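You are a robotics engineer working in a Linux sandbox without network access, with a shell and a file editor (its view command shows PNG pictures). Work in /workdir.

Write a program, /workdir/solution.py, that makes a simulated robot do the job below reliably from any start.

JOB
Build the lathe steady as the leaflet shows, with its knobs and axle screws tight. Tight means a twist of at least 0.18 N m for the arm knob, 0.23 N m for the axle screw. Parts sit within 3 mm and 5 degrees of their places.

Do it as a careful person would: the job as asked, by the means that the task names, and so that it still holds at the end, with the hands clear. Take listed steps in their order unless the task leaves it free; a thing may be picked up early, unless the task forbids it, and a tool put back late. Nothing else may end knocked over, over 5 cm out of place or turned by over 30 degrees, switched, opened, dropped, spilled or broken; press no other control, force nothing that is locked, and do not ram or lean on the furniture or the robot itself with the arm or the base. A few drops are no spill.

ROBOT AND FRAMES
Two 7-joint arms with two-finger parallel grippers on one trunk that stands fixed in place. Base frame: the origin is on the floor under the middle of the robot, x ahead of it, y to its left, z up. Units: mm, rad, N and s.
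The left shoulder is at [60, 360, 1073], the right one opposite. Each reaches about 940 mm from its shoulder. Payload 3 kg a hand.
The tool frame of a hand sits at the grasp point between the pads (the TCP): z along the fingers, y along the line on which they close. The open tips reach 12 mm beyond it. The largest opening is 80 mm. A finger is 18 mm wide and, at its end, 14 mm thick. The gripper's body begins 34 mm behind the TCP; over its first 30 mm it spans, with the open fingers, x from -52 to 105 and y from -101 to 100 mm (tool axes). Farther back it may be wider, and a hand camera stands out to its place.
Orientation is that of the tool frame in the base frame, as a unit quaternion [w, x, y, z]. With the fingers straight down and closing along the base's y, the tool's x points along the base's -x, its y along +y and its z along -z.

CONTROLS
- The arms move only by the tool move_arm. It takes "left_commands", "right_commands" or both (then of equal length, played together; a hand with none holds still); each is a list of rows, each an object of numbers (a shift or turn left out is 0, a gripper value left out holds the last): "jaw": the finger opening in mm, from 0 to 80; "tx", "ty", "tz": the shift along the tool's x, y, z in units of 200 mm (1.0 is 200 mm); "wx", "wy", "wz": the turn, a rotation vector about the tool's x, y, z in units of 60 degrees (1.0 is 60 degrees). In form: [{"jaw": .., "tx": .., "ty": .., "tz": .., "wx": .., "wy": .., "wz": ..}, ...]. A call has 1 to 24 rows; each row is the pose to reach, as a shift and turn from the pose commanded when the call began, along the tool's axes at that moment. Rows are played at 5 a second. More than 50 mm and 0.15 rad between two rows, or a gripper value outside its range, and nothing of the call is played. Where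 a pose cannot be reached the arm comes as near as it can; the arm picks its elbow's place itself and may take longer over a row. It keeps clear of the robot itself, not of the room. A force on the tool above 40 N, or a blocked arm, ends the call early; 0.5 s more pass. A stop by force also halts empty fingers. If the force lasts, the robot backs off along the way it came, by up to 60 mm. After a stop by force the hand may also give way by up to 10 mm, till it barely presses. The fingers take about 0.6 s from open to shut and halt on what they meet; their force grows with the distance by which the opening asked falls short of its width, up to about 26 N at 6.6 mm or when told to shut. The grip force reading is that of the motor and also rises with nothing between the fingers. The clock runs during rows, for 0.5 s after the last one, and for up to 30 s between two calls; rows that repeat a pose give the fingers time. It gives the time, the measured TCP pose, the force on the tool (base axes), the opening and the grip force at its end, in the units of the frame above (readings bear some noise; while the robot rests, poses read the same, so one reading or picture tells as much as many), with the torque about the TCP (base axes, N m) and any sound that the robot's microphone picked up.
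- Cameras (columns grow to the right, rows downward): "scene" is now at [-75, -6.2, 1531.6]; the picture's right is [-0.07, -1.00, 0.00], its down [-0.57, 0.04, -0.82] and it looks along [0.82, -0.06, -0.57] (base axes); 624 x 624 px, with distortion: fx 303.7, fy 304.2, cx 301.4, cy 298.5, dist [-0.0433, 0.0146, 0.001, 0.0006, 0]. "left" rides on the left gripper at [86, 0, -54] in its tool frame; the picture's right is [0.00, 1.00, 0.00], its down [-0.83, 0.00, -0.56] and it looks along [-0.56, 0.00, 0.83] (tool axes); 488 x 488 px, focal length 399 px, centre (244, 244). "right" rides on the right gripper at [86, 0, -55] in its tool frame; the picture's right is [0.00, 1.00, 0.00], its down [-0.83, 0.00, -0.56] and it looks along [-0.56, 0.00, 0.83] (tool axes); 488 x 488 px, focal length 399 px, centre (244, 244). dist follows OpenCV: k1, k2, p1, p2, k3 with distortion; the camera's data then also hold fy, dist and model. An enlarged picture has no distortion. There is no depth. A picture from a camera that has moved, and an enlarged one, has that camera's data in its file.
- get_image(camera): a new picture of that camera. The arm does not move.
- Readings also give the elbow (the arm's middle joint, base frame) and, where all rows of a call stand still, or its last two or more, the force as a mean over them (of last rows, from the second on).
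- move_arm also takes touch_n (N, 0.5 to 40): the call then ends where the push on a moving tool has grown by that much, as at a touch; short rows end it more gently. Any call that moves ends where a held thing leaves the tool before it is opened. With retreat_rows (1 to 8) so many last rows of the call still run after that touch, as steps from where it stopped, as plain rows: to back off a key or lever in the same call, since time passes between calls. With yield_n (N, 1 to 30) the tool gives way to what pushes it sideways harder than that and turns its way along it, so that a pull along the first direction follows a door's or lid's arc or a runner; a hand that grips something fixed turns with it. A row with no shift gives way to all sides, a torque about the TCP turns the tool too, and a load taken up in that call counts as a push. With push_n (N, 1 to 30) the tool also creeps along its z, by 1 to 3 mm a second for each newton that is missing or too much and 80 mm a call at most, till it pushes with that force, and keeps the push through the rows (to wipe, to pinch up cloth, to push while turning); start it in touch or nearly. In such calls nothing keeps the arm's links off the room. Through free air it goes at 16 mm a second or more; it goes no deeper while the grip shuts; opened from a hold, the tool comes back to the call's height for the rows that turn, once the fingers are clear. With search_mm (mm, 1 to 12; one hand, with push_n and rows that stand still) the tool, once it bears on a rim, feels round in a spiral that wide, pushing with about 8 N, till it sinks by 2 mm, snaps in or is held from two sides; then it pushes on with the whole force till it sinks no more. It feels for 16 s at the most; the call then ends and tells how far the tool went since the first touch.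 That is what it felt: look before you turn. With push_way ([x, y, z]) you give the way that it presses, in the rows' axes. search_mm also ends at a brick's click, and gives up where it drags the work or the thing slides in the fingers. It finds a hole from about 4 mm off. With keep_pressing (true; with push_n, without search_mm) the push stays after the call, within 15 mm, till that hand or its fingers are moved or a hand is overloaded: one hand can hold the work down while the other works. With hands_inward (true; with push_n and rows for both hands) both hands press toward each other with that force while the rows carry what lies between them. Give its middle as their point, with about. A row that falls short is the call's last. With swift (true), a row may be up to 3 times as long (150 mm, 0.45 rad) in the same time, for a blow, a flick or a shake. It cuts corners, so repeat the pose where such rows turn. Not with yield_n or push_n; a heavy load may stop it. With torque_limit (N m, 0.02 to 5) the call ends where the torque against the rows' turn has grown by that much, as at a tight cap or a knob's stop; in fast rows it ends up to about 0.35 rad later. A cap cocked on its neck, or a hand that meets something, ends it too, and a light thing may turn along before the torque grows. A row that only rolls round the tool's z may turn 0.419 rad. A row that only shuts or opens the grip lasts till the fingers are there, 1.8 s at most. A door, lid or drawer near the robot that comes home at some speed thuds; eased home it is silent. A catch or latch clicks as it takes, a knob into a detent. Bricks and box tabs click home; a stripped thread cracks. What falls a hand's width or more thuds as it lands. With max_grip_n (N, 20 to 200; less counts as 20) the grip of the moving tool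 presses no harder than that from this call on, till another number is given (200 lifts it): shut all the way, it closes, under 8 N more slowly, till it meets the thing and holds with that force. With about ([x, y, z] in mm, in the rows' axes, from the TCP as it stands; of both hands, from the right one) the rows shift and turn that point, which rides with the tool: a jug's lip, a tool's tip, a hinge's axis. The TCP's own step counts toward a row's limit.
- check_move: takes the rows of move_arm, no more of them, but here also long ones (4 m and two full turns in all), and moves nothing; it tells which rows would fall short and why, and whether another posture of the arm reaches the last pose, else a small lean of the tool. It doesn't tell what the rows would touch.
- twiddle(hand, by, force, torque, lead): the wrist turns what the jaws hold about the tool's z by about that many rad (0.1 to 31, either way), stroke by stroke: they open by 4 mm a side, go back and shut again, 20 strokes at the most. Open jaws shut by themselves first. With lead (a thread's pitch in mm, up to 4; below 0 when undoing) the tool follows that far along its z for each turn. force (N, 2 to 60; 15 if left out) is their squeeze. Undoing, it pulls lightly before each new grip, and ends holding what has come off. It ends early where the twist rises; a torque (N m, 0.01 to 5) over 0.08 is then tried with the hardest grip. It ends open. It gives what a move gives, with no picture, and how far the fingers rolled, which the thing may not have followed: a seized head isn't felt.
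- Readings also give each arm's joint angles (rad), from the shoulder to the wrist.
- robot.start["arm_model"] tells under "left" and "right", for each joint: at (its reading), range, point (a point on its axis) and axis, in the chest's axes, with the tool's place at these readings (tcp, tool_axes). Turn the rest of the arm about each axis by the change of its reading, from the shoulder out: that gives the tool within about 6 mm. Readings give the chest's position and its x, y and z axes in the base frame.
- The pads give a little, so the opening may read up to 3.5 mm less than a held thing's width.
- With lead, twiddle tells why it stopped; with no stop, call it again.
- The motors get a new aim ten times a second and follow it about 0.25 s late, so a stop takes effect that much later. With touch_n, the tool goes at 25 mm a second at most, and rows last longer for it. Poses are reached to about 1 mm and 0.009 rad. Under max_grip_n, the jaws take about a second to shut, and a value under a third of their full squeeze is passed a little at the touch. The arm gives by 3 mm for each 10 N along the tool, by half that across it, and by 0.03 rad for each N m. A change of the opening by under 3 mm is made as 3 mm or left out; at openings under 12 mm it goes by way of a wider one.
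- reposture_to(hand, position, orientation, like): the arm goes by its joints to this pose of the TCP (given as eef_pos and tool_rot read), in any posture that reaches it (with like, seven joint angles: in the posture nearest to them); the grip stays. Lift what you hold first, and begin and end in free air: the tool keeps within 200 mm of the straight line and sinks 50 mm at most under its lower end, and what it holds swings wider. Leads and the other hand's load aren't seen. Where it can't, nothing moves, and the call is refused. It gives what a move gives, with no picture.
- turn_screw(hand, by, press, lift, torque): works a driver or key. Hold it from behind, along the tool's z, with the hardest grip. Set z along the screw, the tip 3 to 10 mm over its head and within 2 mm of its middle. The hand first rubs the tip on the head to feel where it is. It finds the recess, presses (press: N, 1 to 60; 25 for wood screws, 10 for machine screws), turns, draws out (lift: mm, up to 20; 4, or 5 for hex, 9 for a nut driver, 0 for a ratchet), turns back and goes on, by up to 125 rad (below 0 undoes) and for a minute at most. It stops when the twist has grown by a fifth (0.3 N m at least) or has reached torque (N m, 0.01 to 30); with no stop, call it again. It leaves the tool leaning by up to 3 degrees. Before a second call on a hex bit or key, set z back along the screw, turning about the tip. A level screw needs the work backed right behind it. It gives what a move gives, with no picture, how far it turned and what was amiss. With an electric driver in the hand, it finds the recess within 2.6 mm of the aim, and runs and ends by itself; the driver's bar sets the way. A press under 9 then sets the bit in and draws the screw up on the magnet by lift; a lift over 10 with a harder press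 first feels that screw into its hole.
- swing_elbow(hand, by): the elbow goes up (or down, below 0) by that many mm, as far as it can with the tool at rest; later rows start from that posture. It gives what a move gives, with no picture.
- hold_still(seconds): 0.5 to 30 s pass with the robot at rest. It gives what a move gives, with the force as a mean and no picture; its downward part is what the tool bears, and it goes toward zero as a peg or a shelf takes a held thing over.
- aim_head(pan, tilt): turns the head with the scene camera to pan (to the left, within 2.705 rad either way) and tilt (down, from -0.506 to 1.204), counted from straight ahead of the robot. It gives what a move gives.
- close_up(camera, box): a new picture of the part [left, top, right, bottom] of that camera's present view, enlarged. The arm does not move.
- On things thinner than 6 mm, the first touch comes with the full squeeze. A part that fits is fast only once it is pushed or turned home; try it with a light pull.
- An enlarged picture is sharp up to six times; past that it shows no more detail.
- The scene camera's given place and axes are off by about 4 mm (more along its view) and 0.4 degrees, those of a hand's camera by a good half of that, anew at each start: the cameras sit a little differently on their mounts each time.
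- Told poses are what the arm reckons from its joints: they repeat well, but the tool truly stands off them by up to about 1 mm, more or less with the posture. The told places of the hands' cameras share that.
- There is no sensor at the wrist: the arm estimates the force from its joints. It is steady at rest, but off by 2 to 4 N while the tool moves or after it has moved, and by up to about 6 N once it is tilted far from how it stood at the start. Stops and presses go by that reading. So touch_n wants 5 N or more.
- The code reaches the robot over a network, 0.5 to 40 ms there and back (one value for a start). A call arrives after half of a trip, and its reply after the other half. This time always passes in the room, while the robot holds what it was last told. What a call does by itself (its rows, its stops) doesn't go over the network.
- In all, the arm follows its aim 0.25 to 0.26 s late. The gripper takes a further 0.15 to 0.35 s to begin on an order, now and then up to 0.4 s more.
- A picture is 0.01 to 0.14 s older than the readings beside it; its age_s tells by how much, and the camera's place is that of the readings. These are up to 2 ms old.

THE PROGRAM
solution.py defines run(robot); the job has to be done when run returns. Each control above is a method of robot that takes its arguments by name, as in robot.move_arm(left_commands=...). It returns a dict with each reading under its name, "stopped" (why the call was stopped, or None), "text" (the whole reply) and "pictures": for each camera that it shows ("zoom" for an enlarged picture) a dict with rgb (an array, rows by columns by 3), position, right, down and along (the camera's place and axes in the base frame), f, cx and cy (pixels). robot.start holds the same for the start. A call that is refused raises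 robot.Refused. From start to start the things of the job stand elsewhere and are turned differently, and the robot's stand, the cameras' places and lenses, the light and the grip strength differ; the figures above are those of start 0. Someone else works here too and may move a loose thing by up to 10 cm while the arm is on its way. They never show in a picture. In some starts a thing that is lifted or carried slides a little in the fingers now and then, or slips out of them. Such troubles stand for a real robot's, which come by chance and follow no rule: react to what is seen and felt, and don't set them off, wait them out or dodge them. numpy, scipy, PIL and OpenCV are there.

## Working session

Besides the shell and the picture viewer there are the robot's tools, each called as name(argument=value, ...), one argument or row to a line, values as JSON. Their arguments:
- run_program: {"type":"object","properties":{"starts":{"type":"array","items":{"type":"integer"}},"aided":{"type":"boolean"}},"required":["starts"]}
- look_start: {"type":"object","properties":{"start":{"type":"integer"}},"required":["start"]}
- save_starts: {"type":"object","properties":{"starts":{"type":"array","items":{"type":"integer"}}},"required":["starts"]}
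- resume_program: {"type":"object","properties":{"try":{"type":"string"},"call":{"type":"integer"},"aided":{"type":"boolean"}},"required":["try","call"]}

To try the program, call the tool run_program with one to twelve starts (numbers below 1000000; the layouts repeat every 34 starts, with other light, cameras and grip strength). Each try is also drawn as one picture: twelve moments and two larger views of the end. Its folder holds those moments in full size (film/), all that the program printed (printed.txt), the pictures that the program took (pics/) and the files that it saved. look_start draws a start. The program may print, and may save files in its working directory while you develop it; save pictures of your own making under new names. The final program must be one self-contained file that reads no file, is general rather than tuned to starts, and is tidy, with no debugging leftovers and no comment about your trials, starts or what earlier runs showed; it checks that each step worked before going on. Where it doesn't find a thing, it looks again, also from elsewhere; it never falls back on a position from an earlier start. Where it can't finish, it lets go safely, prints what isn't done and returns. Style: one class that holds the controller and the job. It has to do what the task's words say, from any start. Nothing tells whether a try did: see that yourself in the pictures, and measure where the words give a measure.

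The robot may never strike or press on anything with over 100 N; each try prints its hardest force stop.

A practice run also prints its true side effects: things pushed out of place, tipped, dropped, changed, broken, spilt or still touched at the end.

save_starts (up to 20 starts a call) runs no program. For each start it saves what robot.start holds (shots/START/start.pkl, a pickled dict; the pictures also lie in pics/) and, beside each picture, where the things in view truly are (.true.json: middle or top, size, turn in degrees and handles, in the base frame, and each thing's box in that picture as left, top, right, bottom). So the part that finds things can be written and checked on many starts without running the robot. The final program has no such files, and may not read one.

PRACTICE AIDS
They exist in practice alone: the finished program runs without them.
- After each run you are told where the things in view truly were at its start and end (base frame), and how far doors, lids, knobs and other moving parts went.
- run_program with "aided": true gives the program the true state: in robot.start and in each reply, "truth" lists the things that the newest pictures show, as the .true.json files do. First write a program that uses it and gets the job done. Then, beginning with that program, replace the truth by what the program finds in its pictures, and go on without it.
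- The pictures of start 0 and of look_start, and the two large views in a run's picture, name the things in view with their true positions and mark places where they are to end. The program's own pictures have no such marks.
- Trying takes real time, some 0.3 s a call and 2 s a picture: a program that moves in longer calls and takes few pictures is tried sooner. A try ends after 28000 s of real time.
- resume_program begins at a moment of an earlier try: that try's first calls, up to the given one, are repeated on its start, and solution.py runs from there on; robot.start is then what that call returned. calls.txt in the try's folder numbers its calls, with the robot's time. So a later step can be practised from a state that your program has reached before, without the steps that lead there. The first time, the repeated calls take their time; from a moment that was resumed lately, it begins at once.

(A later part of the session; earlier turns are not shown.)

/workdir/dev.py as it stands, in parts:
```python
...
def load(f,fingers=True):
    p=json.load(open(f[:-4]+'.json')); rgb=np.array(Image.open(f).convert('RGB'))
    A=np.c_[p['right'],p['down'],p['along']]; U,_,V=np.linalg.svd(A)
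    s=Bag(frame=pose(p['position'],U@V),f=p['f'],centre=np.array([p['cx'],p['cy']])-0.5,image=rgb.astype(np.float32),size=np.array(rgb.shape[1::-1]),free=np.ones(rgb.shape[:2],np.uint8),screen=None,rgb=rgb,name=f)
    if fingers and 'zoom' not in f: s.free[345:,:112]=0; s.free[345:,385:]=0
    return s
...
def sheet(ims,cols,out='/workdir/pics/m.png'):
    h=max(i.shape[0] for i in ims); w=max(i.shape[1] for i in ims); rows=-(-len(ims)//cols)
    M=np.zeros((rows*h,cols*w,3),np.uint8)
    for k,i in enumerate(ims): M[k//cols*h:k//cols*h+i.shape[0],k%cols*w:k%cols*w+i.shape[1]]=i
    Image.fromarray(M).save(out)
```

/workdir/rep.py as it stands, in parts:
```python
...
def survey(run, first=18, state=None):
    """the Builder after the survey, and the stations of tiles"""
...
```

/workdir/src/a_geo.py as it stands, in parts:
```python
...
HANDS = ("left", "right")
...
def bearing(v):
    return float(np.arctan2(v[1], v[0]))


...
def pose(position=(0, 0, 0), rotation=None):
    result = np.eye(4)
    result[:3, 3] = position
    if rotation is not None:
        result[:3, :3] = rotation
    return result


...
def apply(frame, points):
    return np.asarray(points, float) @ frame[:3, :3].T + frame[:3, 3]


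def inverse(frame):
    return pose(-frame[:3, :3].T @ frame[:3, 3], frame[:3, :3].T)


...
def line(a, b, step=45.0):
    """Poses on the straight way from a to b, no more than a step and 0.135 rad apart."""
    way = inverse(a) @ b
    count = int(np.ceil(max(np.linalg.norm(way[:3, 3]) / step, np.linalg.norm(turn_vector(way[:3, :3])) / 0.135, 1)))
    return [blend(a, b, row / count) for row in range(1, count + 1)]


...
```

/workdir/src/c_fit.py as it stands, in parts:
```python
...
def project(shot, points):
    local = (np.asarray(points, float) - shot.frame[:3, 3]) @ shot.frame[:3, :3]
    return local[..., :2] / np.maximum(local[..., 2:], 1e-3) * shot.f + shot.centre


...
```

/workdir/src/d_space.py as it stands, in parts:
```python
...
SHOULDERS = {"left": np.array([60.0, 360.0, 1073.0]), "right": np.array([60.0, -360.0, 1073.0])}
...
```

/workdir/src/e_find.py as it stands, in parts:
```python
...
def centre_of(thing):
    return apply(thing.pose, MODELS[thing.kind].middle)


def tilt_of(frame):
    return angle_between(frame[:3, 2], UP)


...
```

```bash
cd /workdir; sed -n 60,268p src/e_find.py; ls runs; ls runs/026_start18 2>/dev/null | head; ls shots
```

```text
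    if kind in BARS:
        return ramp(warmth, 0.2, 0.32) * (0.5 + 0.5 * ramp((green - 0.03 * warmth) * (1 if kind == "foot" else -1), -0.02, 0.02))
    return ramp(warmth, 0.3, 0.55) * (0.2 + 0.8 * ramp((green - 0.13 * warmth) * (1 if kind == "axle" else -1), -0.03, 0.03))


def colour_share(kind, shots, frame):
    """How much of a part's place has the part's colour, in the picture where that is most."""
    solids = MODELS[kind].layers[-1].solids
    points = apply(frame, np.vstack([0.8 * skin(solid)[::3] + 0.2 * solid.frame[:3, 3] for solid in solids]))
    shares = [likeness(kind, sample(shot.tones, project(shot, points)[None])[0][in_sight(shot, points)]) for shot in shots]
    return float(max(share.sum() / max(len(share), 0.3 * len(points)) for share in shares))


def centred(kind, centre, rotation):
    return pose(centre - rotation @ MODELS[kind].middle, rotation)


def centre_of(thing):
    return apply(thing.pose, MODELS[thing.kind].middle)


def tilt_of(frame):
    return angle_between(frame[:3, 2], UP)


def terrain(heights):
    """A height map with a narrowed and a widened copy, which allow for errors beside steps."""
    return Bag(exact=heights, narrow=-widen(-heights, 2), wide=widen(heights, 2))


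def lowered(kind, frame, ground):
    """The frame moved up or down till the part touches the ground."""
    return shifted(frame, -UP * headroom(ground.narrow, frame, MODELS[kind].skin))


def overhang(kind, frame, ground):
    """How far a part's middle lies outside the points that bear it."""
    points = apply(frame, MODELS[kind].skin)
    borne = points[points[:, 2] - height_at(ground.wide, points) < 2, :2]
    if len(borne) < 2:
        return np.inf
    middle = apply(frame, MODELS[kind].middle)[:2]
    return max(0.0, -cv2.pointPolygonTest(cv2.convexHull((borne - middle).astype(np.float32)), (0, 0), True))


def attitudes(kind, tilts, step):
    """Rotations of a part with these tilts, about every so many degrees around."""
    found = []
    for tilt in tilts:
        span = 360 if tilt % 180 or kind in BARS else 60 if kind == "knob" else 1
        spin = turn(UP * deg(30 if kind == "knob" else 0))
        found += [turn(UP * yaw) @ turn([0, deg(tilt), 0]) @ spin for yaw in deg(np.arange(0, span, step))]
    return found


def levelled(kind, frame):
    """The frame turned to the nearest tilt that the part can have on level ground."""
    if kind in DISCS and frame[2, 2] < 0:
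        frame = frame @ pose(2 * MODELS[kind].middle, turn([np.pi, 0, 0]))
    tilt = deg(min(REST_TILTS[kind], key=lambda rest: abs(deg(rest) - tilt_of(frame))))
    axis = heading(bearing(frame[:3, 2])) * np.sin(tilt) + UP * np.cos(tilt)
    return turned(frame, swing(frame[:3, 2], axis), apply(frame, MODELS[kind].middle))


def grounded(kind, frame, shots, ground):
    """The frame moved along the line of sight till the part touches the ground."""
    ray = np.mean([shot.frame[:3, 3] for shot in shots], 0) - apply(frame, MODELS[kind].middle)
    frames = np.array([shifted(frame, ray / ray[2] * rise) for rise in np.arange(-14, 14.1, 1.0)])
    return lowered(kind, frames[np.abs(headroom(ground.narrow, frames, MODELS[kind].skin)).argmin()], ground)


def examine(kind, shots, frame, ground, reach):
    """Fits a loose part near a pose, as lying flat and as leaning, and gives the likelier with its merit."""
    shape, tip = MODELS[kind], 0.08 if kind in BARS else 0.3
    first = fit(shots, shape.layers, frame, [reach, reach, 2, tip, tip, 0.3], reach, shape.middle, SLACK)
    things = [Bag(kind=kind, pose=first.pose, flat=False, merit=0.0)]
    for flat, start in ((True, levelled(kind, first.pose)), (False, first.pose)) if first.match > 0.3 else ():
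        doubt = [2, 2, 0.05, 0, 0, 0.1] if flat else [2, 2, 0.3, tip / 2, tip / 2, 0.1]
        found = fit(shots, shape.layers, grounded(kind, start, shots, ground), doubt, 2.5, shape.middle, SLACK)
        merit = found.match * min(1.0, found.seen / 25) * ramp(colour_share(kind, shots, found.pose), 0.05, 0.5)
        merit -= 0.06 * (not flat) + 0.05 * min(4.0, overhang(kind, found.pose, ground))
        things.append(Bag(kind=kind, pose=found.pose, flat=flat, merit=float(merit)))
    return max(things, key=lambda thing: thing.merit)


def identify(kind, shots, centre, rotations, ground):
    """The best fit of a part around a place. If no given rotation serves well, other attitudes are tried."""
    def best(frames, *rivals):
        fits = [examine(kind, shots, lowered(kind, frame, ground), ground, 10 if kind in BARS else 6) for frame in frames]
        return max([*rivals, *fits], key=lambda thing: thing.merit)

    thing = best([centred(kind, centre, rotation) for rotation in rotations])
    if kind in (*BARS, "screw") and 0.2 < thing.merit < 0.9:
        length = thing.pose[:3, 2] * 8 if kind == "screw" else thing.pose[:3, 0] * 14
        thing = best([shifted(thing.pose, length * steps) for steps in (-2, -1, 1, 2)], thing)
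    if thing.flat and thing.merit > (0.85 if kind in BARS else 0.68) or colour_share(kind, shots, thing.pose) < 0.15:
        return thing
    if kind in BARS:
        return best([turned(thing.pose, thing.pose[:3, axis] * tip, centre_of(thing))
                     for axis, tip in ((0, 0.3), (0, -0.3), (1, 0.1), (1, -0.1))], thing)
    tilts = {"screw": (55, 85, 115), "axle": (45, 80, 115), "knob": (25, 55, 90)}.get(kind, (25, 55))
    return best([centred(kind, centre, rotation) for rotation in attitudes(kind, tilts, 45)], thing)


def stencil(kind, rotation, step):
    """A filter that answers to a part's outline as seen from above."""
    half = int((70 if kind in BARS else 32) / step)
    frame, body = centred(kind, np.zeros(3), rotation), np.zeros((2 * half + 1,) * 2, np.uint8)
    for solid in MODELS[kind].solids:
        paint(body, apply(frame, solid.cloud)[:, 1::-1] / step + half)
    around = cv2.dilate(body, np.ones((7, 7), np.uint8)).astype(np.float32) - body
    if kind in DISCS and rotation[2, 2] > 0.9:
        cv2.circle(body, (half, half), int((3 if kind == "washer" else 10) / step), 0, -1)
    return (body / body.sum() - around / around.sum()).astype(np.float32)


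def mosaic(shots, level):
    """The tones of pictures that were taken from one place, as seen from above on a level."""
    middle = np.mean([unproject(shot, (shot.size - 1) / 2, level) for shot in shots], 0)
    view = None
    for shot in shots:
        colours, points = plan_view(shot, shot.tones, middle, 250, 2)
        seen = in_view(shot, points, -4)
        view = view or Bag(tones=colours, points=points, seen=seen, step=2, eye=shot.frame[:3, 3])
        view.tones[seen], view.seen = colours[seen], view.seen | seen
    return view


def footprint(solids, view, margin):
    """The mask of solids in a view from above."""
    mask, level = np.zeros(view.seen.shape, np.uint8), view.points[0, 0, 2]
    for solid in solids:
        points = view.eye + (solid.cloud - view.eye) * (level - view.eye[2]) / (solid.cloud[:, 2:] - view.eye[2])
        paint(mask, (points - view.points[0, 0])[:, 1::-1] / view.step)
    return widen(mask, int(np.ceil(margin / view.step))) > 0


def sightings(kind, view, ground, known, count):
    """Places that look like a part: (strength, centre, likely rotations). `known` solids are left out."""
    rotations = attitudes(kind, REST_TILTS[kind], 10 if kind in BARS else 15)
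    rise = height_at(ground.wide, view.points) - view.points[..., 2]
    vacant = view.seen & ~footprint(known, view, 2) & (rise > -25)
    evidence = (likeness(kind, view.tones) * vacant).astype(np.float32)
    answers = np.array([cv2.filter2D(evidence, -1, stencil(kind, rotation, view.step)) for rotation in rotations])
    best = answers.max(0) * (vacant & (rise < 60))
    for _ in range(count):
        peak = np.unravel_index(best.argmax(), best.shape)
        order = np.argsort(-answers[(slice(None), *peak)])
        chosen = [*order[:2], *[index for index in order if rotations[index][2, 2] > 0.9][:1]]
        centre = view.points[peak]
        lift = height_at(ground.narrow, centre) + (6 if kind == "screw" else MODELS[kind].middle[2]) - centre[2]
        yield best[peak], centre + (view.eye - centre) * lift / (view.eye - centre)[2], [rotations[i] for i in set(chosen)]
        best[np.linalg.norm(view.points - centre, axis=-1) < (40 if kind in BARS else 14)] = 0


def facing(shots, point):
    """The shots that show some of the surroundings of a point."""
    return [shot for shot in shots if (np.abs(project(shot, point) - shot.size / 2) < shot.size / 2 + 25).all()]


def overlap(first, second):
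    """Whether two fits claim the same room."""
    near = np.linalg.norm(centre_of(first) - centre_of(second))
    return near < (25 if first.kind in BARS else 7 if "screw" in (first.kind, second.kind) else 15)


def find_parts(kind, wanted, shots, views, ground, known):
    """The best `wanted` loose parts of a kind."""
    found, tried = [], []
    places = [place for view in views for place in sightings(kind, view, ground, known, wanted + 6)]
    for strength, centre, rotations in sorted(places, key=lambda place: -place[0]):
        if strength < 0.08 or len(tried) > wanted + 12 or sum(thing.merit > 0.5 for thing in found) >= wanted:
            break
        spots = tried + [centre_of(thing) for thing in found if thing.merit > 0.5]
        if all(np.hypot(*(centre - spot)[:2]) > 8 for spot in spots) and facing(shots, centre):
            tried.append(centre)
            thing = identify(kind, facing(shots, centre), centre, rotations, ground)
            if thing.merit > max([0.3] + [other.merit for other in found if overlap(thing, other)]):
                found = [other for other in found if not overlap(thing, other)] + [thing]
    return sorted(found, key=lambda thing: -thing.merit)[:wanted]


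def fit_key(shots, board, frame):
    """The fit of the key, which can lean in its block, from about this pose."""
    screen = build_up(np.zeros(MAP_SIZE, np.float32), [placed(board, MODELS["board"].solids[-1])])
    shots = [Bag(**{**vars(shot), "screen": screen}) for shot in shots]
    for reach in (6, 2):
        found = fit(shots, MODELS["key"].layers, frame, [0.4, 0.4, 0.5, 0.04, 0.04, 0.2], reach, UP * 22, SLACK * (len(shots) > 1))
        frame = found.pose
    return found


def cloth_solids(view):
    """Blocks that stand for a green cloth in a view from above."""
    green = cv2.erode((view.seen & (greenness(view.tones) > 0.2) & (likeness("axle", view.tones) < 0.1)).astype(np.uint8),
                      np.ones((5, 5), np.uint8))
    return [block(14, 14, 0, point[2] + 15, point[:2]) for point in view.points[::4, ::4][green[::4, ::4] > 0]]


def bench_heights(board):
    """Height map of the bench with the board, the leaflet that leans behind it and the planks beside that."""
    leaflet = [block(200, 760, 0, 50 + 1.7 * depth, (292 + depth, 0)) for depth in range(0, 160, 10)]
    planks = [block(200, 220, 0, 25, (262, y)) for y in (-555, 555)]
    solids = [block(900, 1350, -50, -BOARD_TOP, (255, 0)), block(310, 800, -BOARD_TOP, 0), *MODELS["board"].solids[1:]]
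    return build_up(np.zeros(MAP_SIZE, np.float32), [placed(board, solid) for solid in solids + leaflet + planks])


def solids_of(things):
    return [placed(thing.pose, solid) for thing in things for solid in MODELS[thing.kind].solids]
002_start1
003_start0
004_start0
005_start0
006_start0
007_start0
008_start1
008_start10
008_start2
008_start3
008_start4
008_start5
008_start6
008_start7
008_start8
008_start9
009_start0
010_start0
011_start0
012_start0
013_start0
014_start0
015_start0
016_start0
017_start0
018_start0
019_start0
020_start0
021_start0
022_start11
022_start12
022_start13
022_start14
022_start15
022_start16
022_start17
022_start4
023_start0
023_start12
023_start14
023_start16
024_start0
024_start12
024_start14
024_start16
025_start12
025_start14
025_start15
025_start16
026_start1
026_start18
026_start3
026_start5
calls.txt
f0052_pick.jpg
f0059_see_held.jpg
f0068_pick.jpg
f0075_see_held.jpg
f0076_sight_ring.jpg
f0082_see_seated.jpg
f0082_sight_ring.jpg
f0084_pick.jpg
f0091_see_held.jpg
0
1
10
11
12
13
14
15
16
17
18
19
2
3
4
5
6
7
8
9
```

```bash
cd /workdir; ls runs/026_start18 runs/026_start18/pics | head -70; cat rep.py; cat mont.py
```

```text
runs/026_start18:
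calls.txt
f0052_pick.jpg
f0059_see_held.jpg
f0068_pick.jpg
f0075_see_held.jpg
f0076_sight_ring.jpg
f0082_see_seated.jpg
f0082_sight_ring.jpg
f0084_pick.jpg
f0091_see_held.jpg
f0092_sight_ring.jpg
f0098_see_seated.jpg
f0098_sight_ring.jpg
f0101_pick.jpg
f0108_see_held.jpg
f0116_pick.jpg
f0123_see_held.jpg
f0124_sight_ring.jpg
f0131_see_seated.jpg
f0131_sight_ring.jpg
f0133_see_seated.jpg
f0133_sight_ring.jpg
f0183_see_seated.jpg
f0183_sight_ring.jpg
f0186_pick.jpg
f0195_see_held.jpg
f0196_sight_ring.jpg
f0202_see_seated.jpg
f0202_sight_ring.jpg
f0204_pick.jpg
f0211_see_held.jpg
f0212_sight_ring.jpg
f0218_see_seated.jpg
f0218_sight_ring.jpg
f0220_pick.jpg
f0227_see_held.jpg
f0228_sight_ring.jpg
f0234_see_seated.jpg
f0234_sight_ring.jpg
f0237_see_seated.jpg
f0237_sight_ring.jpg
f0239_see_seated.jpg
f0239_sight_ring.jpg
f0267_see_seated.jpg
f0267_sight_ring.jpg
f0269_fit_key.jpg
f0276_see_held.jpg
f0277_sight_ring.jpg
f0283_sight_ring.jpg
f0285_see_held.jpg
f0286_sight_ring.jpg
f0292_sight_ring.jpg
f0294_see_held.jpg
f0295_sight_ring.jpg
f0301_sight_ring.jpg
f0303_see_held.jpg
f0304_sight_ring.jpg
f0310_sight_ring.jpg
f0312_see_held.jpg
f0313_sight_ring.jpg
f0319_sight_ring.jpg
f0322_see_held.jpg
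f0323_return_key.jpg
f0330_fit_key.jpg
f0332_see_seated.jpg
f0332_sight_ring.jpg
f0340_see_seated.jpg
f0340_sight_ring.jpg
film
# replay of a real run's pictures: b = at(run, call) -> Builder with the last saved state <= call, whose look() gives that call's picture
exec(open('/workdir/dev.py').read())
import pickle
np.set_printoptions(precision=2, suppress=True, linewidth=200)
def picture(f):
    p=json.load(open(f[:-4]+'.json')); p['rgb']=np.array(Image.open(f).convert('RGB')); return p
def cam(p):
    U,_,V=np.linalg.svd(np.c_[p['right'],p['down'],p['along']]); return pose(p['position'],U@V)
def pics(run):
    calls=[(int(l.split()[0]),l.split()[3]) for l in open(f'/workdir/runs/{run}/calls.txt') if l.split()[3] in('get_image','close_up')]
    files=[f for f in sorted(glob.glob(f'/workdir/runs/{run}/pics/*.png'),key=lambda f:int(os.path.basename(f).split('_')[0])) if not os.path.basename(f).startswith('000')]
    return dict(zip([c for c,_ in calls],files))
def at(run,call,state=None,jaw=40):
    b=Builder.__new__(Builder); b.resets=[]
    for f in sorted(glob.glob(f'/workdir/runs/{run}/state*.pkl')):
        if int(f[-8:-4])<=(state or call):
            s=pickle.load(open(f,'rb')); bench=s.pop('bench'); vars(b).update(s)
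            if bench is not None: b.bench=bench.astype(np.float32)
    f=pics(run)[call]; b.hand='left' if 'left' in os.path.basename(f) else 'right'; p=picture(f)
    T=cam(p)@inverse(pose([86,0,-54.5],np.array([[0,1,0],[-.829,0,-.559],[-.559,0,.829]]).T))
    b.tool=lambda hand:T; b.jaw=lambda hand:jaw
    b.call=lambda *a,**k:{'pictures':{'left':p,'right':p,'zoom':p}}
    return b
def survey(run, first=18, state=None):
    """the Builder after the survey, and the stations of tiles"""
    P=pics(run); calls=[c for c in P if c>=first and 'zoom' in P[c]][:24]
    b=at(run,calls[0],state or int(sorted(glob.glob(f'/workdir/runs/{run}/state*.pkl'))[0][-8:-4])); tiles=[]
    starts={h:picture(f'/workdir/runs/{run}/pics/000_{h}.png') for h in HANDS}
    for k,c in enumerate(calls):
        hand=STATIONS[k//4][0]; p=picture(P[c])
        T=cam(p)@inverse(pose([86,0,-54.5],np.array([[0,1,0],[-.829,0,-.559],[-.559,0,.829]]).T))
        b.tool=lambda hand:T; b.jaw=lambda hand:80; b.call=lambda *a,**k:{'pictures':{'zoom':p}}
        tiles.append(b.look(hand,[0,0,1,1]))
    return b,[tiles[i:i+4] for i in range(0,24,4)]
import sys
from PIL import Image, ImageDraw
out=sys.argv[1]; cols=int(sys.argv[2]); fs=sys.argv[3:]
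ims=[Image.open(f).convert('RGB') for f in fs]
w=max(i.width for i in ims); h=max(i.height for i in ims)
rows=(len(ims)+cols-1)//cols
M=Image.new('RGB',(w*cols,h*rows))
for k,i in enumerate(ims):
    M.paste(i,((k%cols)*w,(k//cols)*h)); ImageDraw.Draw(M).text(((k%cols)*w+3,(k//cols)*h+3),fs[k].split('/')[-1],fill=(255,0,255))
M.save(out)
```

```bash
cd /workdir; cat > /tmp/t1.py <<'E'
exec(open('/workdir/rep.py').read())
ims=[]
for run in ('026_start18','026_start1'):
    b,st=survey(run)
    for k in ((0,1) if run.endswith('18') else (3,)):
        for t in st[k][:2]:
            im=np.ascontiguousarray(t.image.astype(np.uint8))
            B=b.board
            for pts,col in (([[192,-380,50],[192,380,50]],(255,0,0)),([[192,-380,-9],[192,380,-9]],(255,0,255)),([[162,-445,25],[162,-665,25]],(0,255,0)),([[162,-445,25],[362,-445,25]],(0,255,0)),([[152,-400,0],[152,400,0]],(0,255,255))):
                u=project(t,apply(B,np.array(pts,float))).astype(int); cv2.line(im,tuple(u[0].tolist()),tuple(u[1].tolist()),col,1)
            ims.append(im)
sheet(ims,4)
E
python3 /tmp/t1.py; python3 mont.py pics/m2.png 2 shots/18/pics/*scene.png shots/10/pics/*scene.png
```

```text
(no output)
```

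View /workdir/pics/m.png

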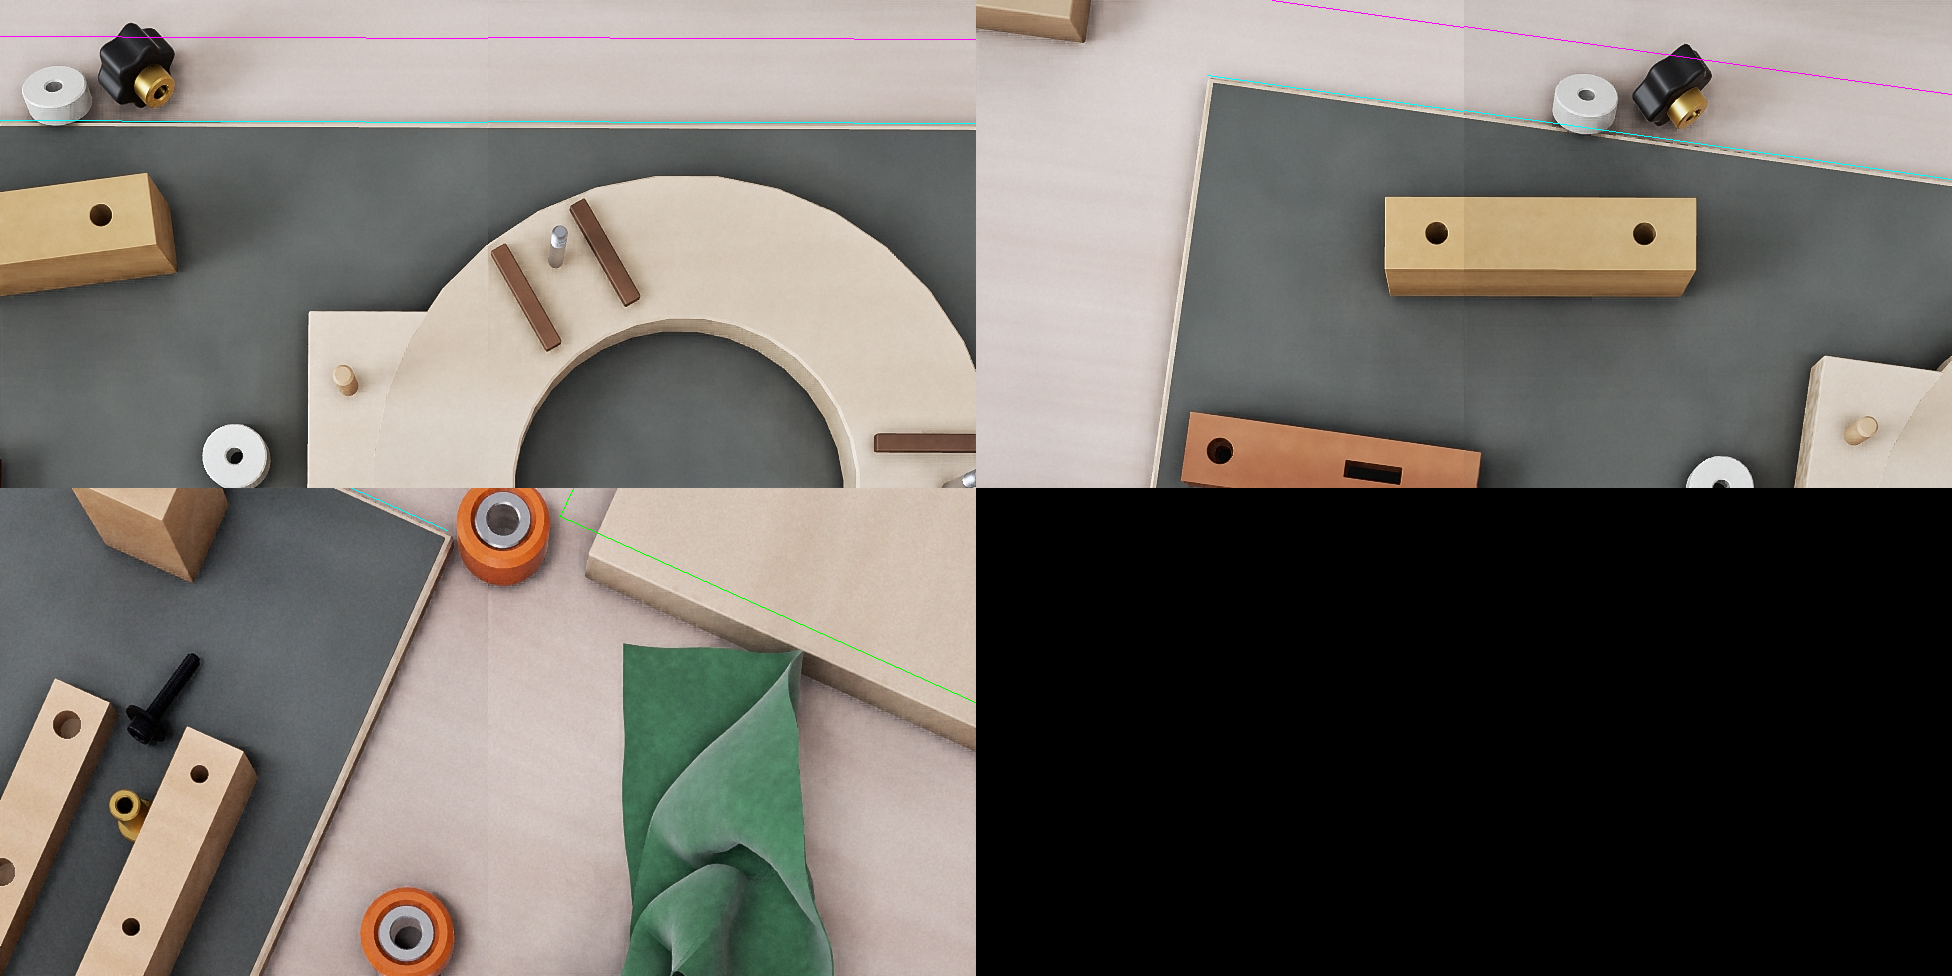

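View /workdir/pics/m2.png

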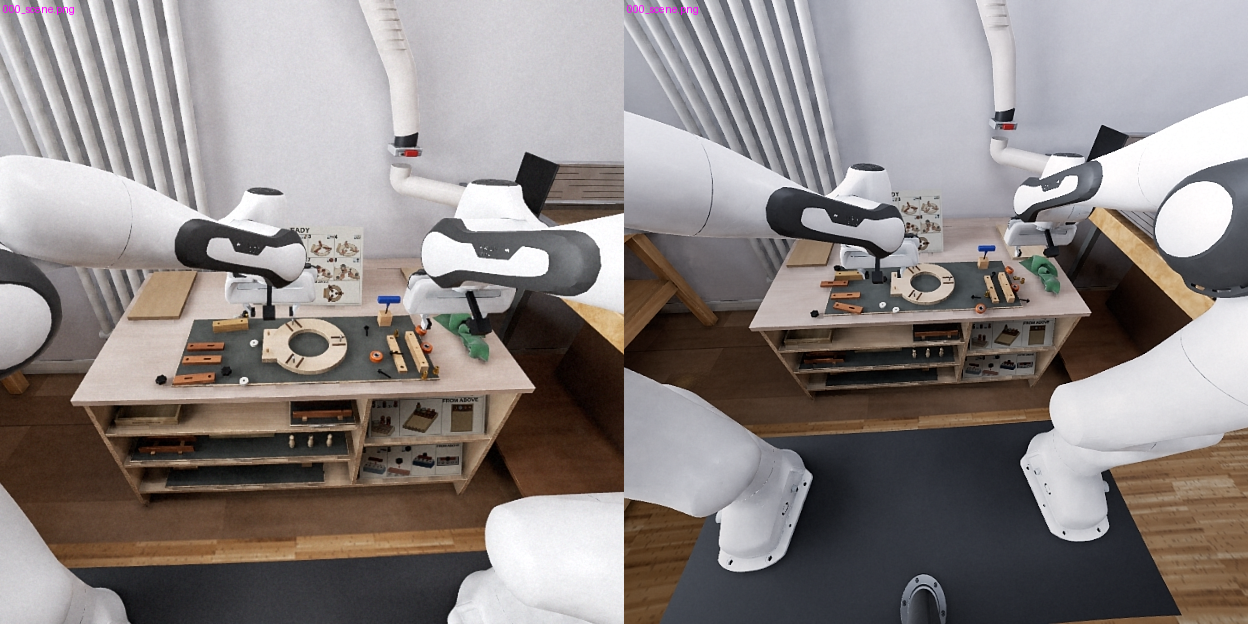

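```bash
cd /workdir; cat > /tmp/t1.py <<'E'
exec(open('/workdir/dev.py').read())
import pickle
ims=[]
for n in range(20):
    S=pickle.load(open(f'shots/{n}/start.pkl','rb')); p=S['pictures']['scene']
    T=json.load(open(glob.glob(f'shots/{n}/pics/*scene*.true.json')[0]))
    T=T if isinstance(T,list) else T.get('things',T)
    ring=[t for t in T if 'ring' in t['name']][0]; c=np.array(ring.get('middle',ring.get('top')))
    xs=np.arange(330,80,-1.0); ys=np.arange(450,-450,-1.0)
    P=np.stack([*np.meshgrid(c[0]+xs,c[1]+ys,indexing='ij'),np.full((len(xs),len(ys)),740.)],-1)
    R=np.array([p['right'],p['down'],p['along']]); Q=(P-p['position'])@R.T
    K=np.array([[p['f'],0,p['cx']-.5],[0,p.get('fy',p['f']),p['cy']-.5],[0,0,1]])
    u,_=cv2.projectPoints(Q.reshape(-1,3),np.zeros(3),np.zeros(3),K,np.array(p.get('dist',[0]*5),float))
    u=u.reshape(len(xs),len(ys),2).astype(np.float32)
    im=cv2.remap(np.asarray(p['rgb']),u[...,0],u[...,1],cv2.INTER_CUBIC)
    for x in (192,250): im[330-x,::6]=(255,0,0)
    cv2.putText(im,str(n),(4,20),0,.7,(255,0,255),2)
    ims.append(cv2.resize(im,None,fx=.55,fy=.8))
sheet(ims,4)
E
python3 /tmp/t1.py
```

```text
Traceback (most recent call last):
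  File "/tmp/t1.py", line 10, in <module>
    P=np.stack([*np.meshgrid(c[0]+xs,c[1]+ys,indexing='ij'),np.full((len(xs),len(ys)),740.)],-1)
                             ~^^^
IndexError: too many indices for array: array is 0-dimensional, but 1 were indexed
```

View /workdir/pics/m.png

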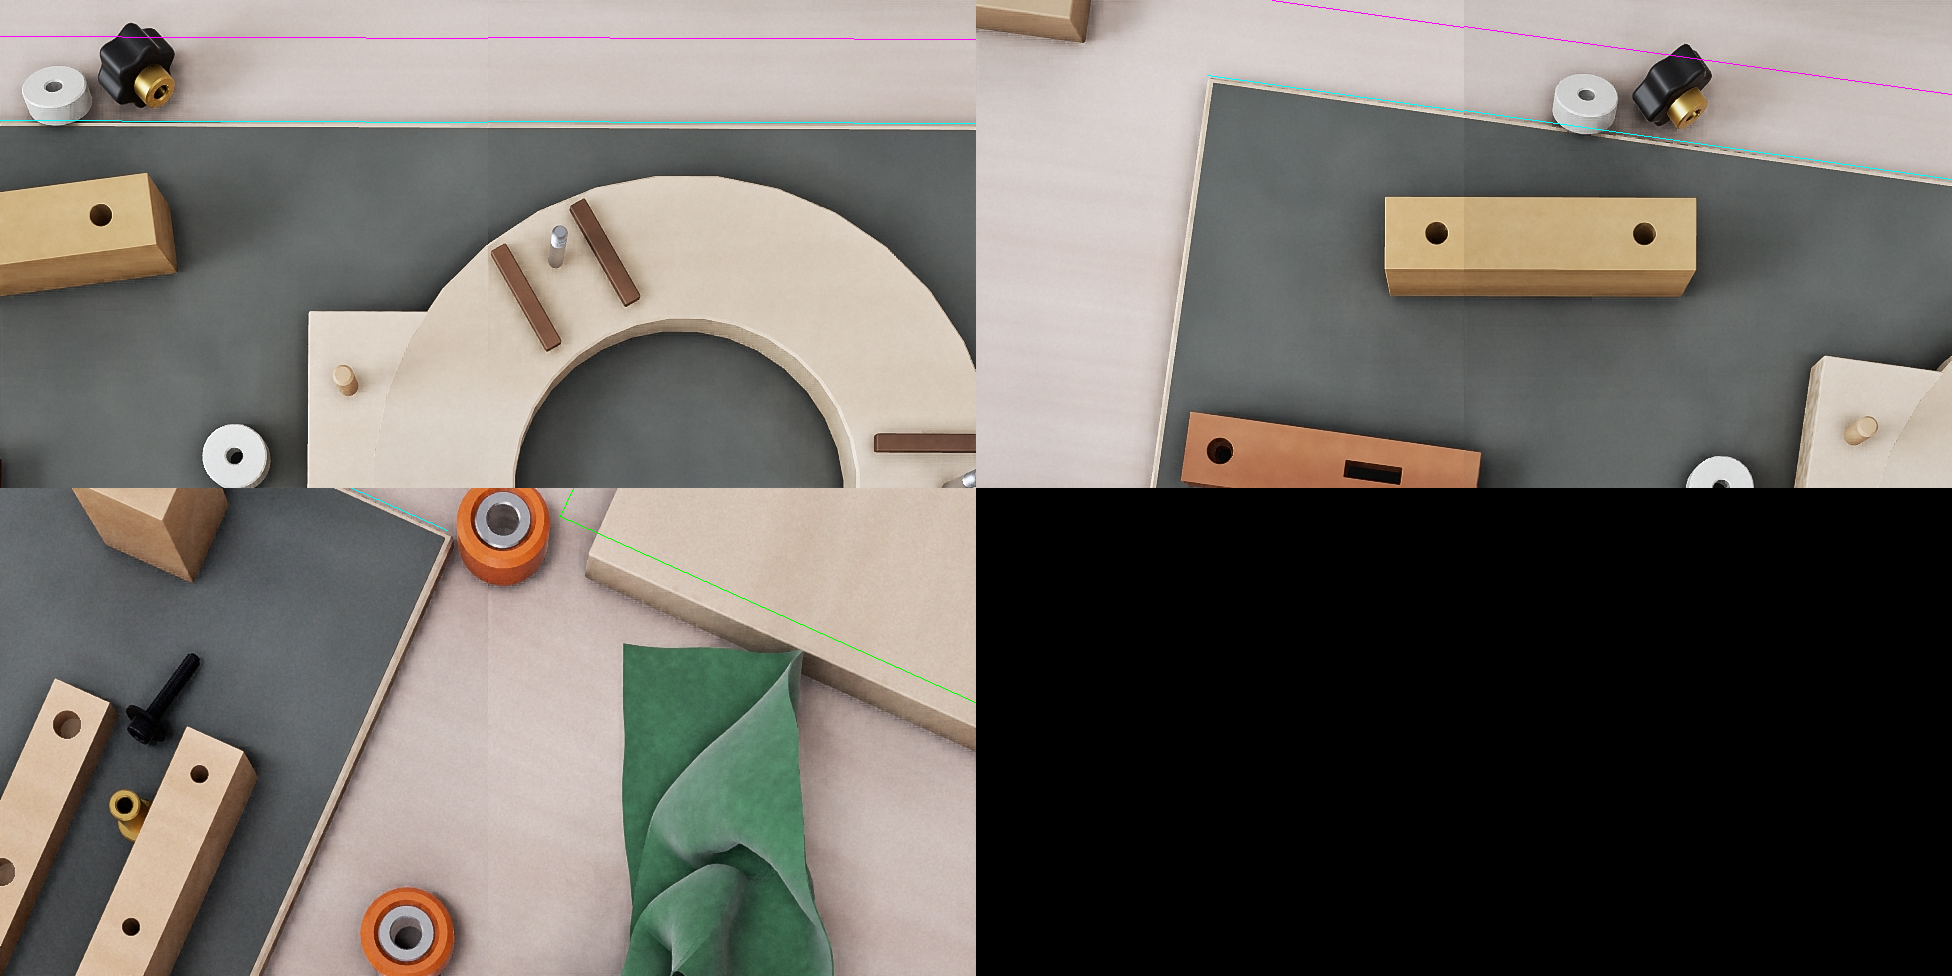

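```bash
cd /workdir; python3 - <<'E'
import re
s=open('/tmp/t1.py').read()
a=s.index("    T=json.load"); b=s.index("    xs=np")
s=s[:a]+"    txt=open('all_truth.txt').read().split('--- %d\\n'%n)[1]; c=np.array(eval(txt.split('steady ring ')[1].split(' yaw')[0]))\n"+s[b:]
open('/tmp/t1.py','w').write(s)
E
python3 /tmp/t1.py && echo done; grep "steady ring" all_truth.txt | cut -c16-60 | sort | uniq -c
```

```text
done
      1 [755.0, -100.0, 772.0] yaw -90.0 tilt 0 [749.
      1 [755.0, -101.0, 772.0] yaw -90.0 tilt 0 [749.
      1 [755.0, -150.0, 772.0] yaw -90.0 tilt 0 [749.
     15 [755.0, -50.0, 772.0] yaw -90.0 tilt 0 [749.0
      1 [755.0, -51.0, 772.0] yaw -90.0 tilt 0 [749.0
      1 [762.0, -55.0, 772.0] yaw -90.0 tilt 0 [749.0
```

View /workdir/pics/m.png

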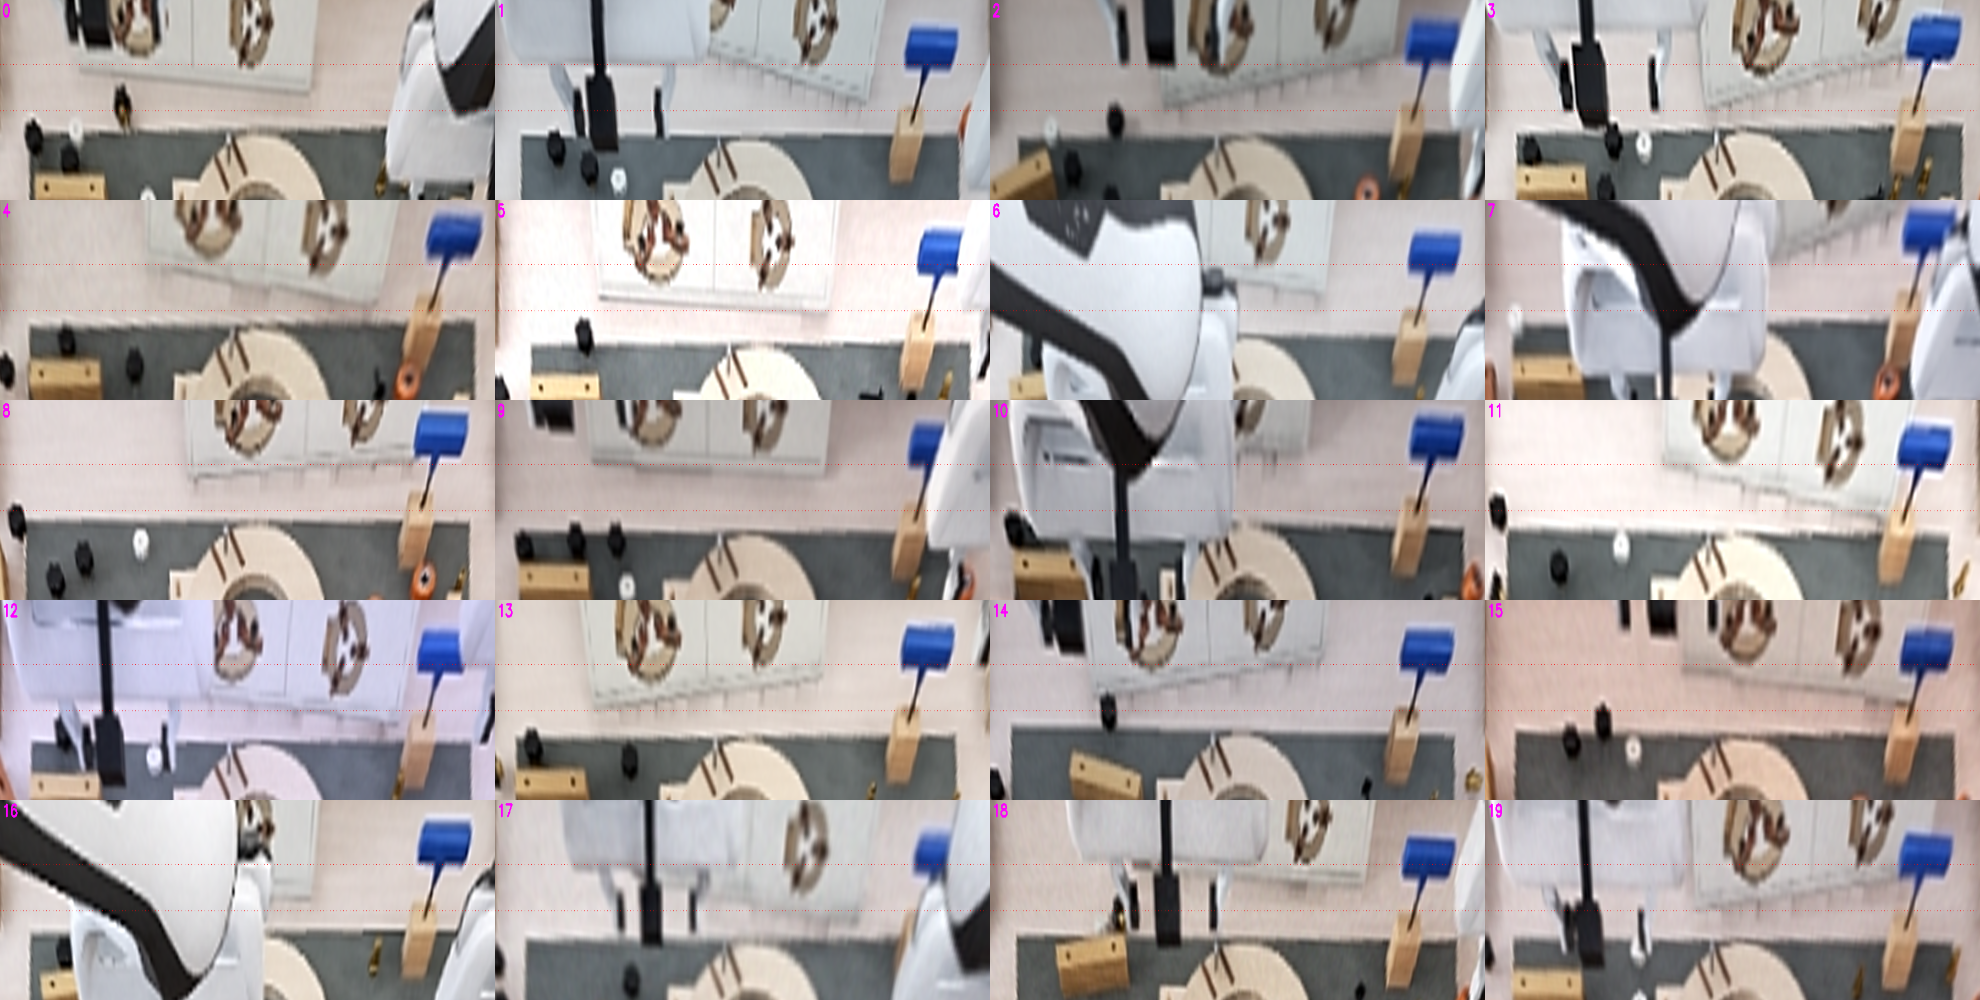

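```bash
cd /workdir; cat src/a_geo.py | sed -n 1,171p; cat > /tmp/t1.py <<'E'
exec(open('/workdir/dbg.py').read())
import re
rows=[];n=None;L={}
for l in open('all_truth.txt'):
    if l.startswith('---'): n=int(l.split()[1]); L[n]=[]; continue
    m=re.match(r'\s+(.*?) \[(.*?)\] yaw (\S+) tilt (\d+)',l)
    if m: L[n].append((m[1],np.array([float(x) for x in m[2].split(',')]),m[4]))
for n,T in L.items():
    c=[p for k,p,_ in T if 'ring' in k][0]
    for k,p,t in T:
        d=(p-c)[:2]-[110,-290]
        if np.hypot(*d)<85: rows.append((round(np.hypot(*d)),n,k,d,t))
for r in sorted(rows,key=lambda r:r[0]): print(r)
print()
for f in sorted(glob.glob('gen/10??.pkl')):
    S=pickle.load(open(f,'rb'))
    for t in S.things:
        c=centre_of(t); d=apply(inverse(S.board),c)
        h=min(np.hypot(*(c-SHOULDERS[q])[:2]) for q in HANDS)
        if t.kind in('screw','knob') and (np.hypot(*(d[:2]-[110,-290]))<85 or h>835): print(f,t.kind,d,round(h),'tilt %.0f>%.0f'%(np.degrees(tilt_of(t.pose)),np.degrees(bearing(t.pose[:3,2]))))
E
python3 /tmp/t1.py
```

```text
"""Builds the lathe steady shown on the leaflet with a two-armed robot.

Units are mm, rad, N and s. A pose is a 4 x 4 matrix; a part's own z axis
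points up when the part is mounted, and its origin lies on its lowest face.
"""
from functools import cache
from itertools import product
from types import SimpleNamespace as Bag

import cv2
import numpy as np
from scipy.optimize import least_squares
from scipy.spatial.transform import Rotation

deg = np.radians
UP = np.array([0.0, 0.0, 1.0])
HANDS = ("left", "right")


# ---------------------------------------------------------------- poses

def unit(v):
    v = np.asarray(v, float)
    return v / (np.linalg.norm(v) + 1e-12)


def units(vectors):
    return vectors / (np.linalg.norm(vectors, axis=-1, keepdims=True) + 1e-9)


def ramp(values, low, high):
    return np.clip((values - low) / (high - low), 0, 1)


def turn(vector):
    """Rotation matrix of a rotation vector."""
    return cv2.Rodrigues(np.asarray(vector, float))[0]


def turn_vector(matrix):
    return Rotation.from_matrix(matrix).as_rotvec()


def heading(angle):
    return np.array([np.cos(angle), np.sin(angle), 0.0])


def bearing(v):
    return float(np.arctan2(v[1], v[0]))


def wrap(angle, period=2 * np.pi):
    return (angle + period / 2) % period - period / 2


def angle_between(a, b):
    return float(np.arccos(np.clip(unit(a) @ unit(b), -1, 1)))


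def pose(position=(0, 0, 0), rotation=None):
    result = np.eye(4)
    result[:3, 3] = position
    if rotation is not None:
        result[:3, :3] = rotation
    return result


def level_pose(position, yaw=0.0):
    return pose(position, turn(UP * yaw))


def apply(frame, points):
    return np.asarray(points, float) @ frame[:3, :3].T + frame[:3, 3]


def inverse(frame):
    return pose(-frame[:3, :3].T @ frame[:3, 3], frame[:3, :3].T)


def shifted(frame, shift):
    return pose(frame[:3, 3] + shift, frame[:3, :3])


def turned(frame, vector, about):
    """The frame turned by a rotation vector about a point."""
    rotation = turn(vector)
    return pose(about + rotation @ (frame[:3, 3] - about), rotation @ frame[:3, :3])


def swing(a, b):
    """Rotation vector of the shortest turn from direction a to direction b."""
    axis = np.cross(a, b)
    if np.linalg.norm(axis) < 1e-9:
        axis = np.cross(a, [0.6, 0.8, 0.1])
    return unit(axis) * angle_between(a, b)


def blend(a, b, share):
    """The pose that lies a share of the way from a to b."""
    spin = turn_vector(b[:3, :3] @ a[:3, :3].T)
    return pose(a[:3, 3] + share * (b[:3, 3] - a[:3, 3]), turn(spin * share) @ a[:3, :3])


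def line(a, b, step=45.0):
    """Poses on the straight way from a to b, no more than a step and 0.135 rad apart."""
    way = inverse(a) @ b
    count = int(np.ceil(max(np.linalg.norm(way[:3, 3]) / step, np.linalg.norm(turn_vector(way[:3, :3])) / 0.135, 1)))
    return [blend(a, b, row / count) for row in range(1, count + 1)]


def tool_pose(position, yaw, lean=0.0, toward=0.0):
    """Fingers down with the camera on the side of yaw + pi, then leaned so
    that the fingers point a little toward the bearing `toward`."""
    tip = turn(np.cross(heading(toward), UP) * lean)
    return pose(position, tip @ turn(UP * yaw) @ np.diag([-1.0, 1.0, -1.0]))


# ---------------------------------------------------------------- solids

def circle(radius, z, centre=(0, 0), corners=32):
    a = np.arange(corners) * 2 * np.pi / corners
    return np.c_[centre[0] + radius * np.cos(a), centre[1] + radius * np.sin(a), np.full(corners, float(z))]


def rectangle(length, width, z, centre=(0, 0)):
    signs = np.array([[1, 1], [-1, 1], [-1, -1], [1, -1]])
    return np.c_[signs * [length / 2, width / 2] + centre, np.full(4, float(z))]


def cylinder(radius, low, high, centre=(0, 0), chamfer=0.0, corners=32):
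    rings = [(radius - chamfer, low), (radius, low + chamfer), (radius, high - chamfer), (radius - chamfer, high)]
    cloud = np.vstack([circle(r, z, centre, corners) for r, z in rings[:None if chamfer else 0] or rings[1:3]])
    return Bag(round=True, frame=pose([*centre, (low + high) / 2]), cloud=cloud, bore=0.0,
               half=np.array([radius, radius, (high - low) / 2]))


def block(length, width, low, high, centre=(0, 0), yaw=0.0):
    frame = level_pose([*centre, (low + high) / 2], yaw)
    half = np.array([length, width, high - low]) / 2
    cloud = apply(frame, np.vstack([rectangle(length, width, z) for z in (-half[2], half[2])]))
    return Bag(round=False, frame=frame, cloud=cloud, half=half)


def placed(frame, solid):
    return Bag(**{**vars(solid), "frame": frame @ solid.frame, "cloud": apply(frame, solid.cloud)})


def shell(low, high, spacing):
    """Points on the surface of a box."""
    axes = [np.linspace(a, b, int(np.ceil((b - a) / spacing)) + 1) for a, b in zip(low, high)]
    points = np.stack(np.meshgrid(*axes), -1).reshape(-1, 3)
    return points[(np.isclose(points, low) | np.isclose(points, high)).any(1)]


def skin(solid):
    """Points on the surface of a solid."""
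    points = shell(-solid.half, solid.half, max(3.0, solid.half.max() / 12))
    if solid.round:
        across = np.abs(points[:, :2]).max(1) / (np.hypot(*points[:, :2].T) + 1e-9)
        points[:, :2] *= across[:, None]
    return apply(solid.frame, points)


def layer(*solids, dark=False, marks=(), mute=False):
    """Solids of one colour. Marks are the outlines of openings: (polygon, direction that it faces).

    A mute layer has no outline of its own; it only hides those beneath it.
    """
    return Bag(solids=solids, dark=dark, marks=marks, mute=mute)


(38, 0, 'brass axle', array([-34.,  17.]), '0')
(47, 2, 'brass axle', array([-47.,   0.]), '0')
(49, 12, 'brass axle', array([-37.,  32.]), '0')
(52, 3, 'brass axle', array([-41., -32.]), '0')
(52, 4, 'steady wheel', array([-48.,  20.]), '0')
(53, 8, 'steady wheel', array([-49., -19.]), '0')
(54, 9, 'brass axle', array([-53.,  -9.]), '0')
(59, 7, 'steady wheel', array([-54.,  23.]), '0')
(65, 3, 'brass axle', array([-62.,  20.]), '0')
(65, 6, 'brass axle', array([-62., -18.]), '0')
(66, 5, 'brass axle', array([-41., -52.]), '0')
(72, 0, 'brass axle', array([-39.,  60.]), '0')
(73, 16, 'brass axle', array([-11.,  72.]), '0')
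(74, 1, 'axle screw', array([-67., -31.]), '79')
(77, 19, 'brass axle', array([-31.,  70.]), '0')
(79, 18, 'brass axle', array([-76., -22.]), '0')
(81, 17, 'axle screw', array([-49., -65.]), '79')
(82, 13, 'brass axle', array([-60.,  56.]), '0')
(82, 17, 'steady wheel', array([ -2., -82.]), '0')
(83, 5, 'axle screw', array([-35.,  75.]), '79')
(85, 2, 'steady wheel', array([-54.,  65.]), '0')
(85, 19, 'brass axle', array([-82.,  21.]), '0')

gen/1000.pkl screw [  47.08 -317.57    6.42] 743 tilt 80>-96
gen/1001.pkl screw [  43.76 -321.42    6.34] 739 tilt 80>173
gen/1003.pkl screw [  56.63 -231.34    6.45] 756 tilt 80>-92
gen/1003.pkl knob [120.34 220.1   11.  ] 837 tilt 0>108
gen/1004.pkl screw [  68.95 -221.86    6.45] 764 tilt 80>-175
gen/1004.pkl knob [ 83.96 205.95  11.  ] 837 tilt 0>115
gen/1005.pkl screw [  53.56 -283.98    6.39] 755 tilt 80>-3
gen/1005.pkl screw [  75.9  -214.45    6.97] 782 tilt 78>-110
gen/1005.pkl knob [141.11 294.65  11.  ] 851 tilt 0>87
gen/1011.pkl knob [163.65 409.92   2.  ] 862 tilt 0>46
gen/1012.pkl knob [142.52 333.38  11.  ] 841 tilt 0>-62
gen/1014.pkl screw [  60.88 -237.5     6.25] 759 tilt 80>11
gen/1014.pkl knob [151.69 221.31  10.99] 868 tilt 0>34
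gen/1015.pkl knob [145.24 235.28  11.  ] 859 tilt 0>93
gen/1016.pkl knob [121.91 219.27  11.  ] 839 tilt 0>119
gen/1017.pkl screw [  59.42 -354.96    6.35] 760 tilt 80>0
gen/1018.pkl knob [174.83 213.49   5.58] 892 tilt 89>150
```

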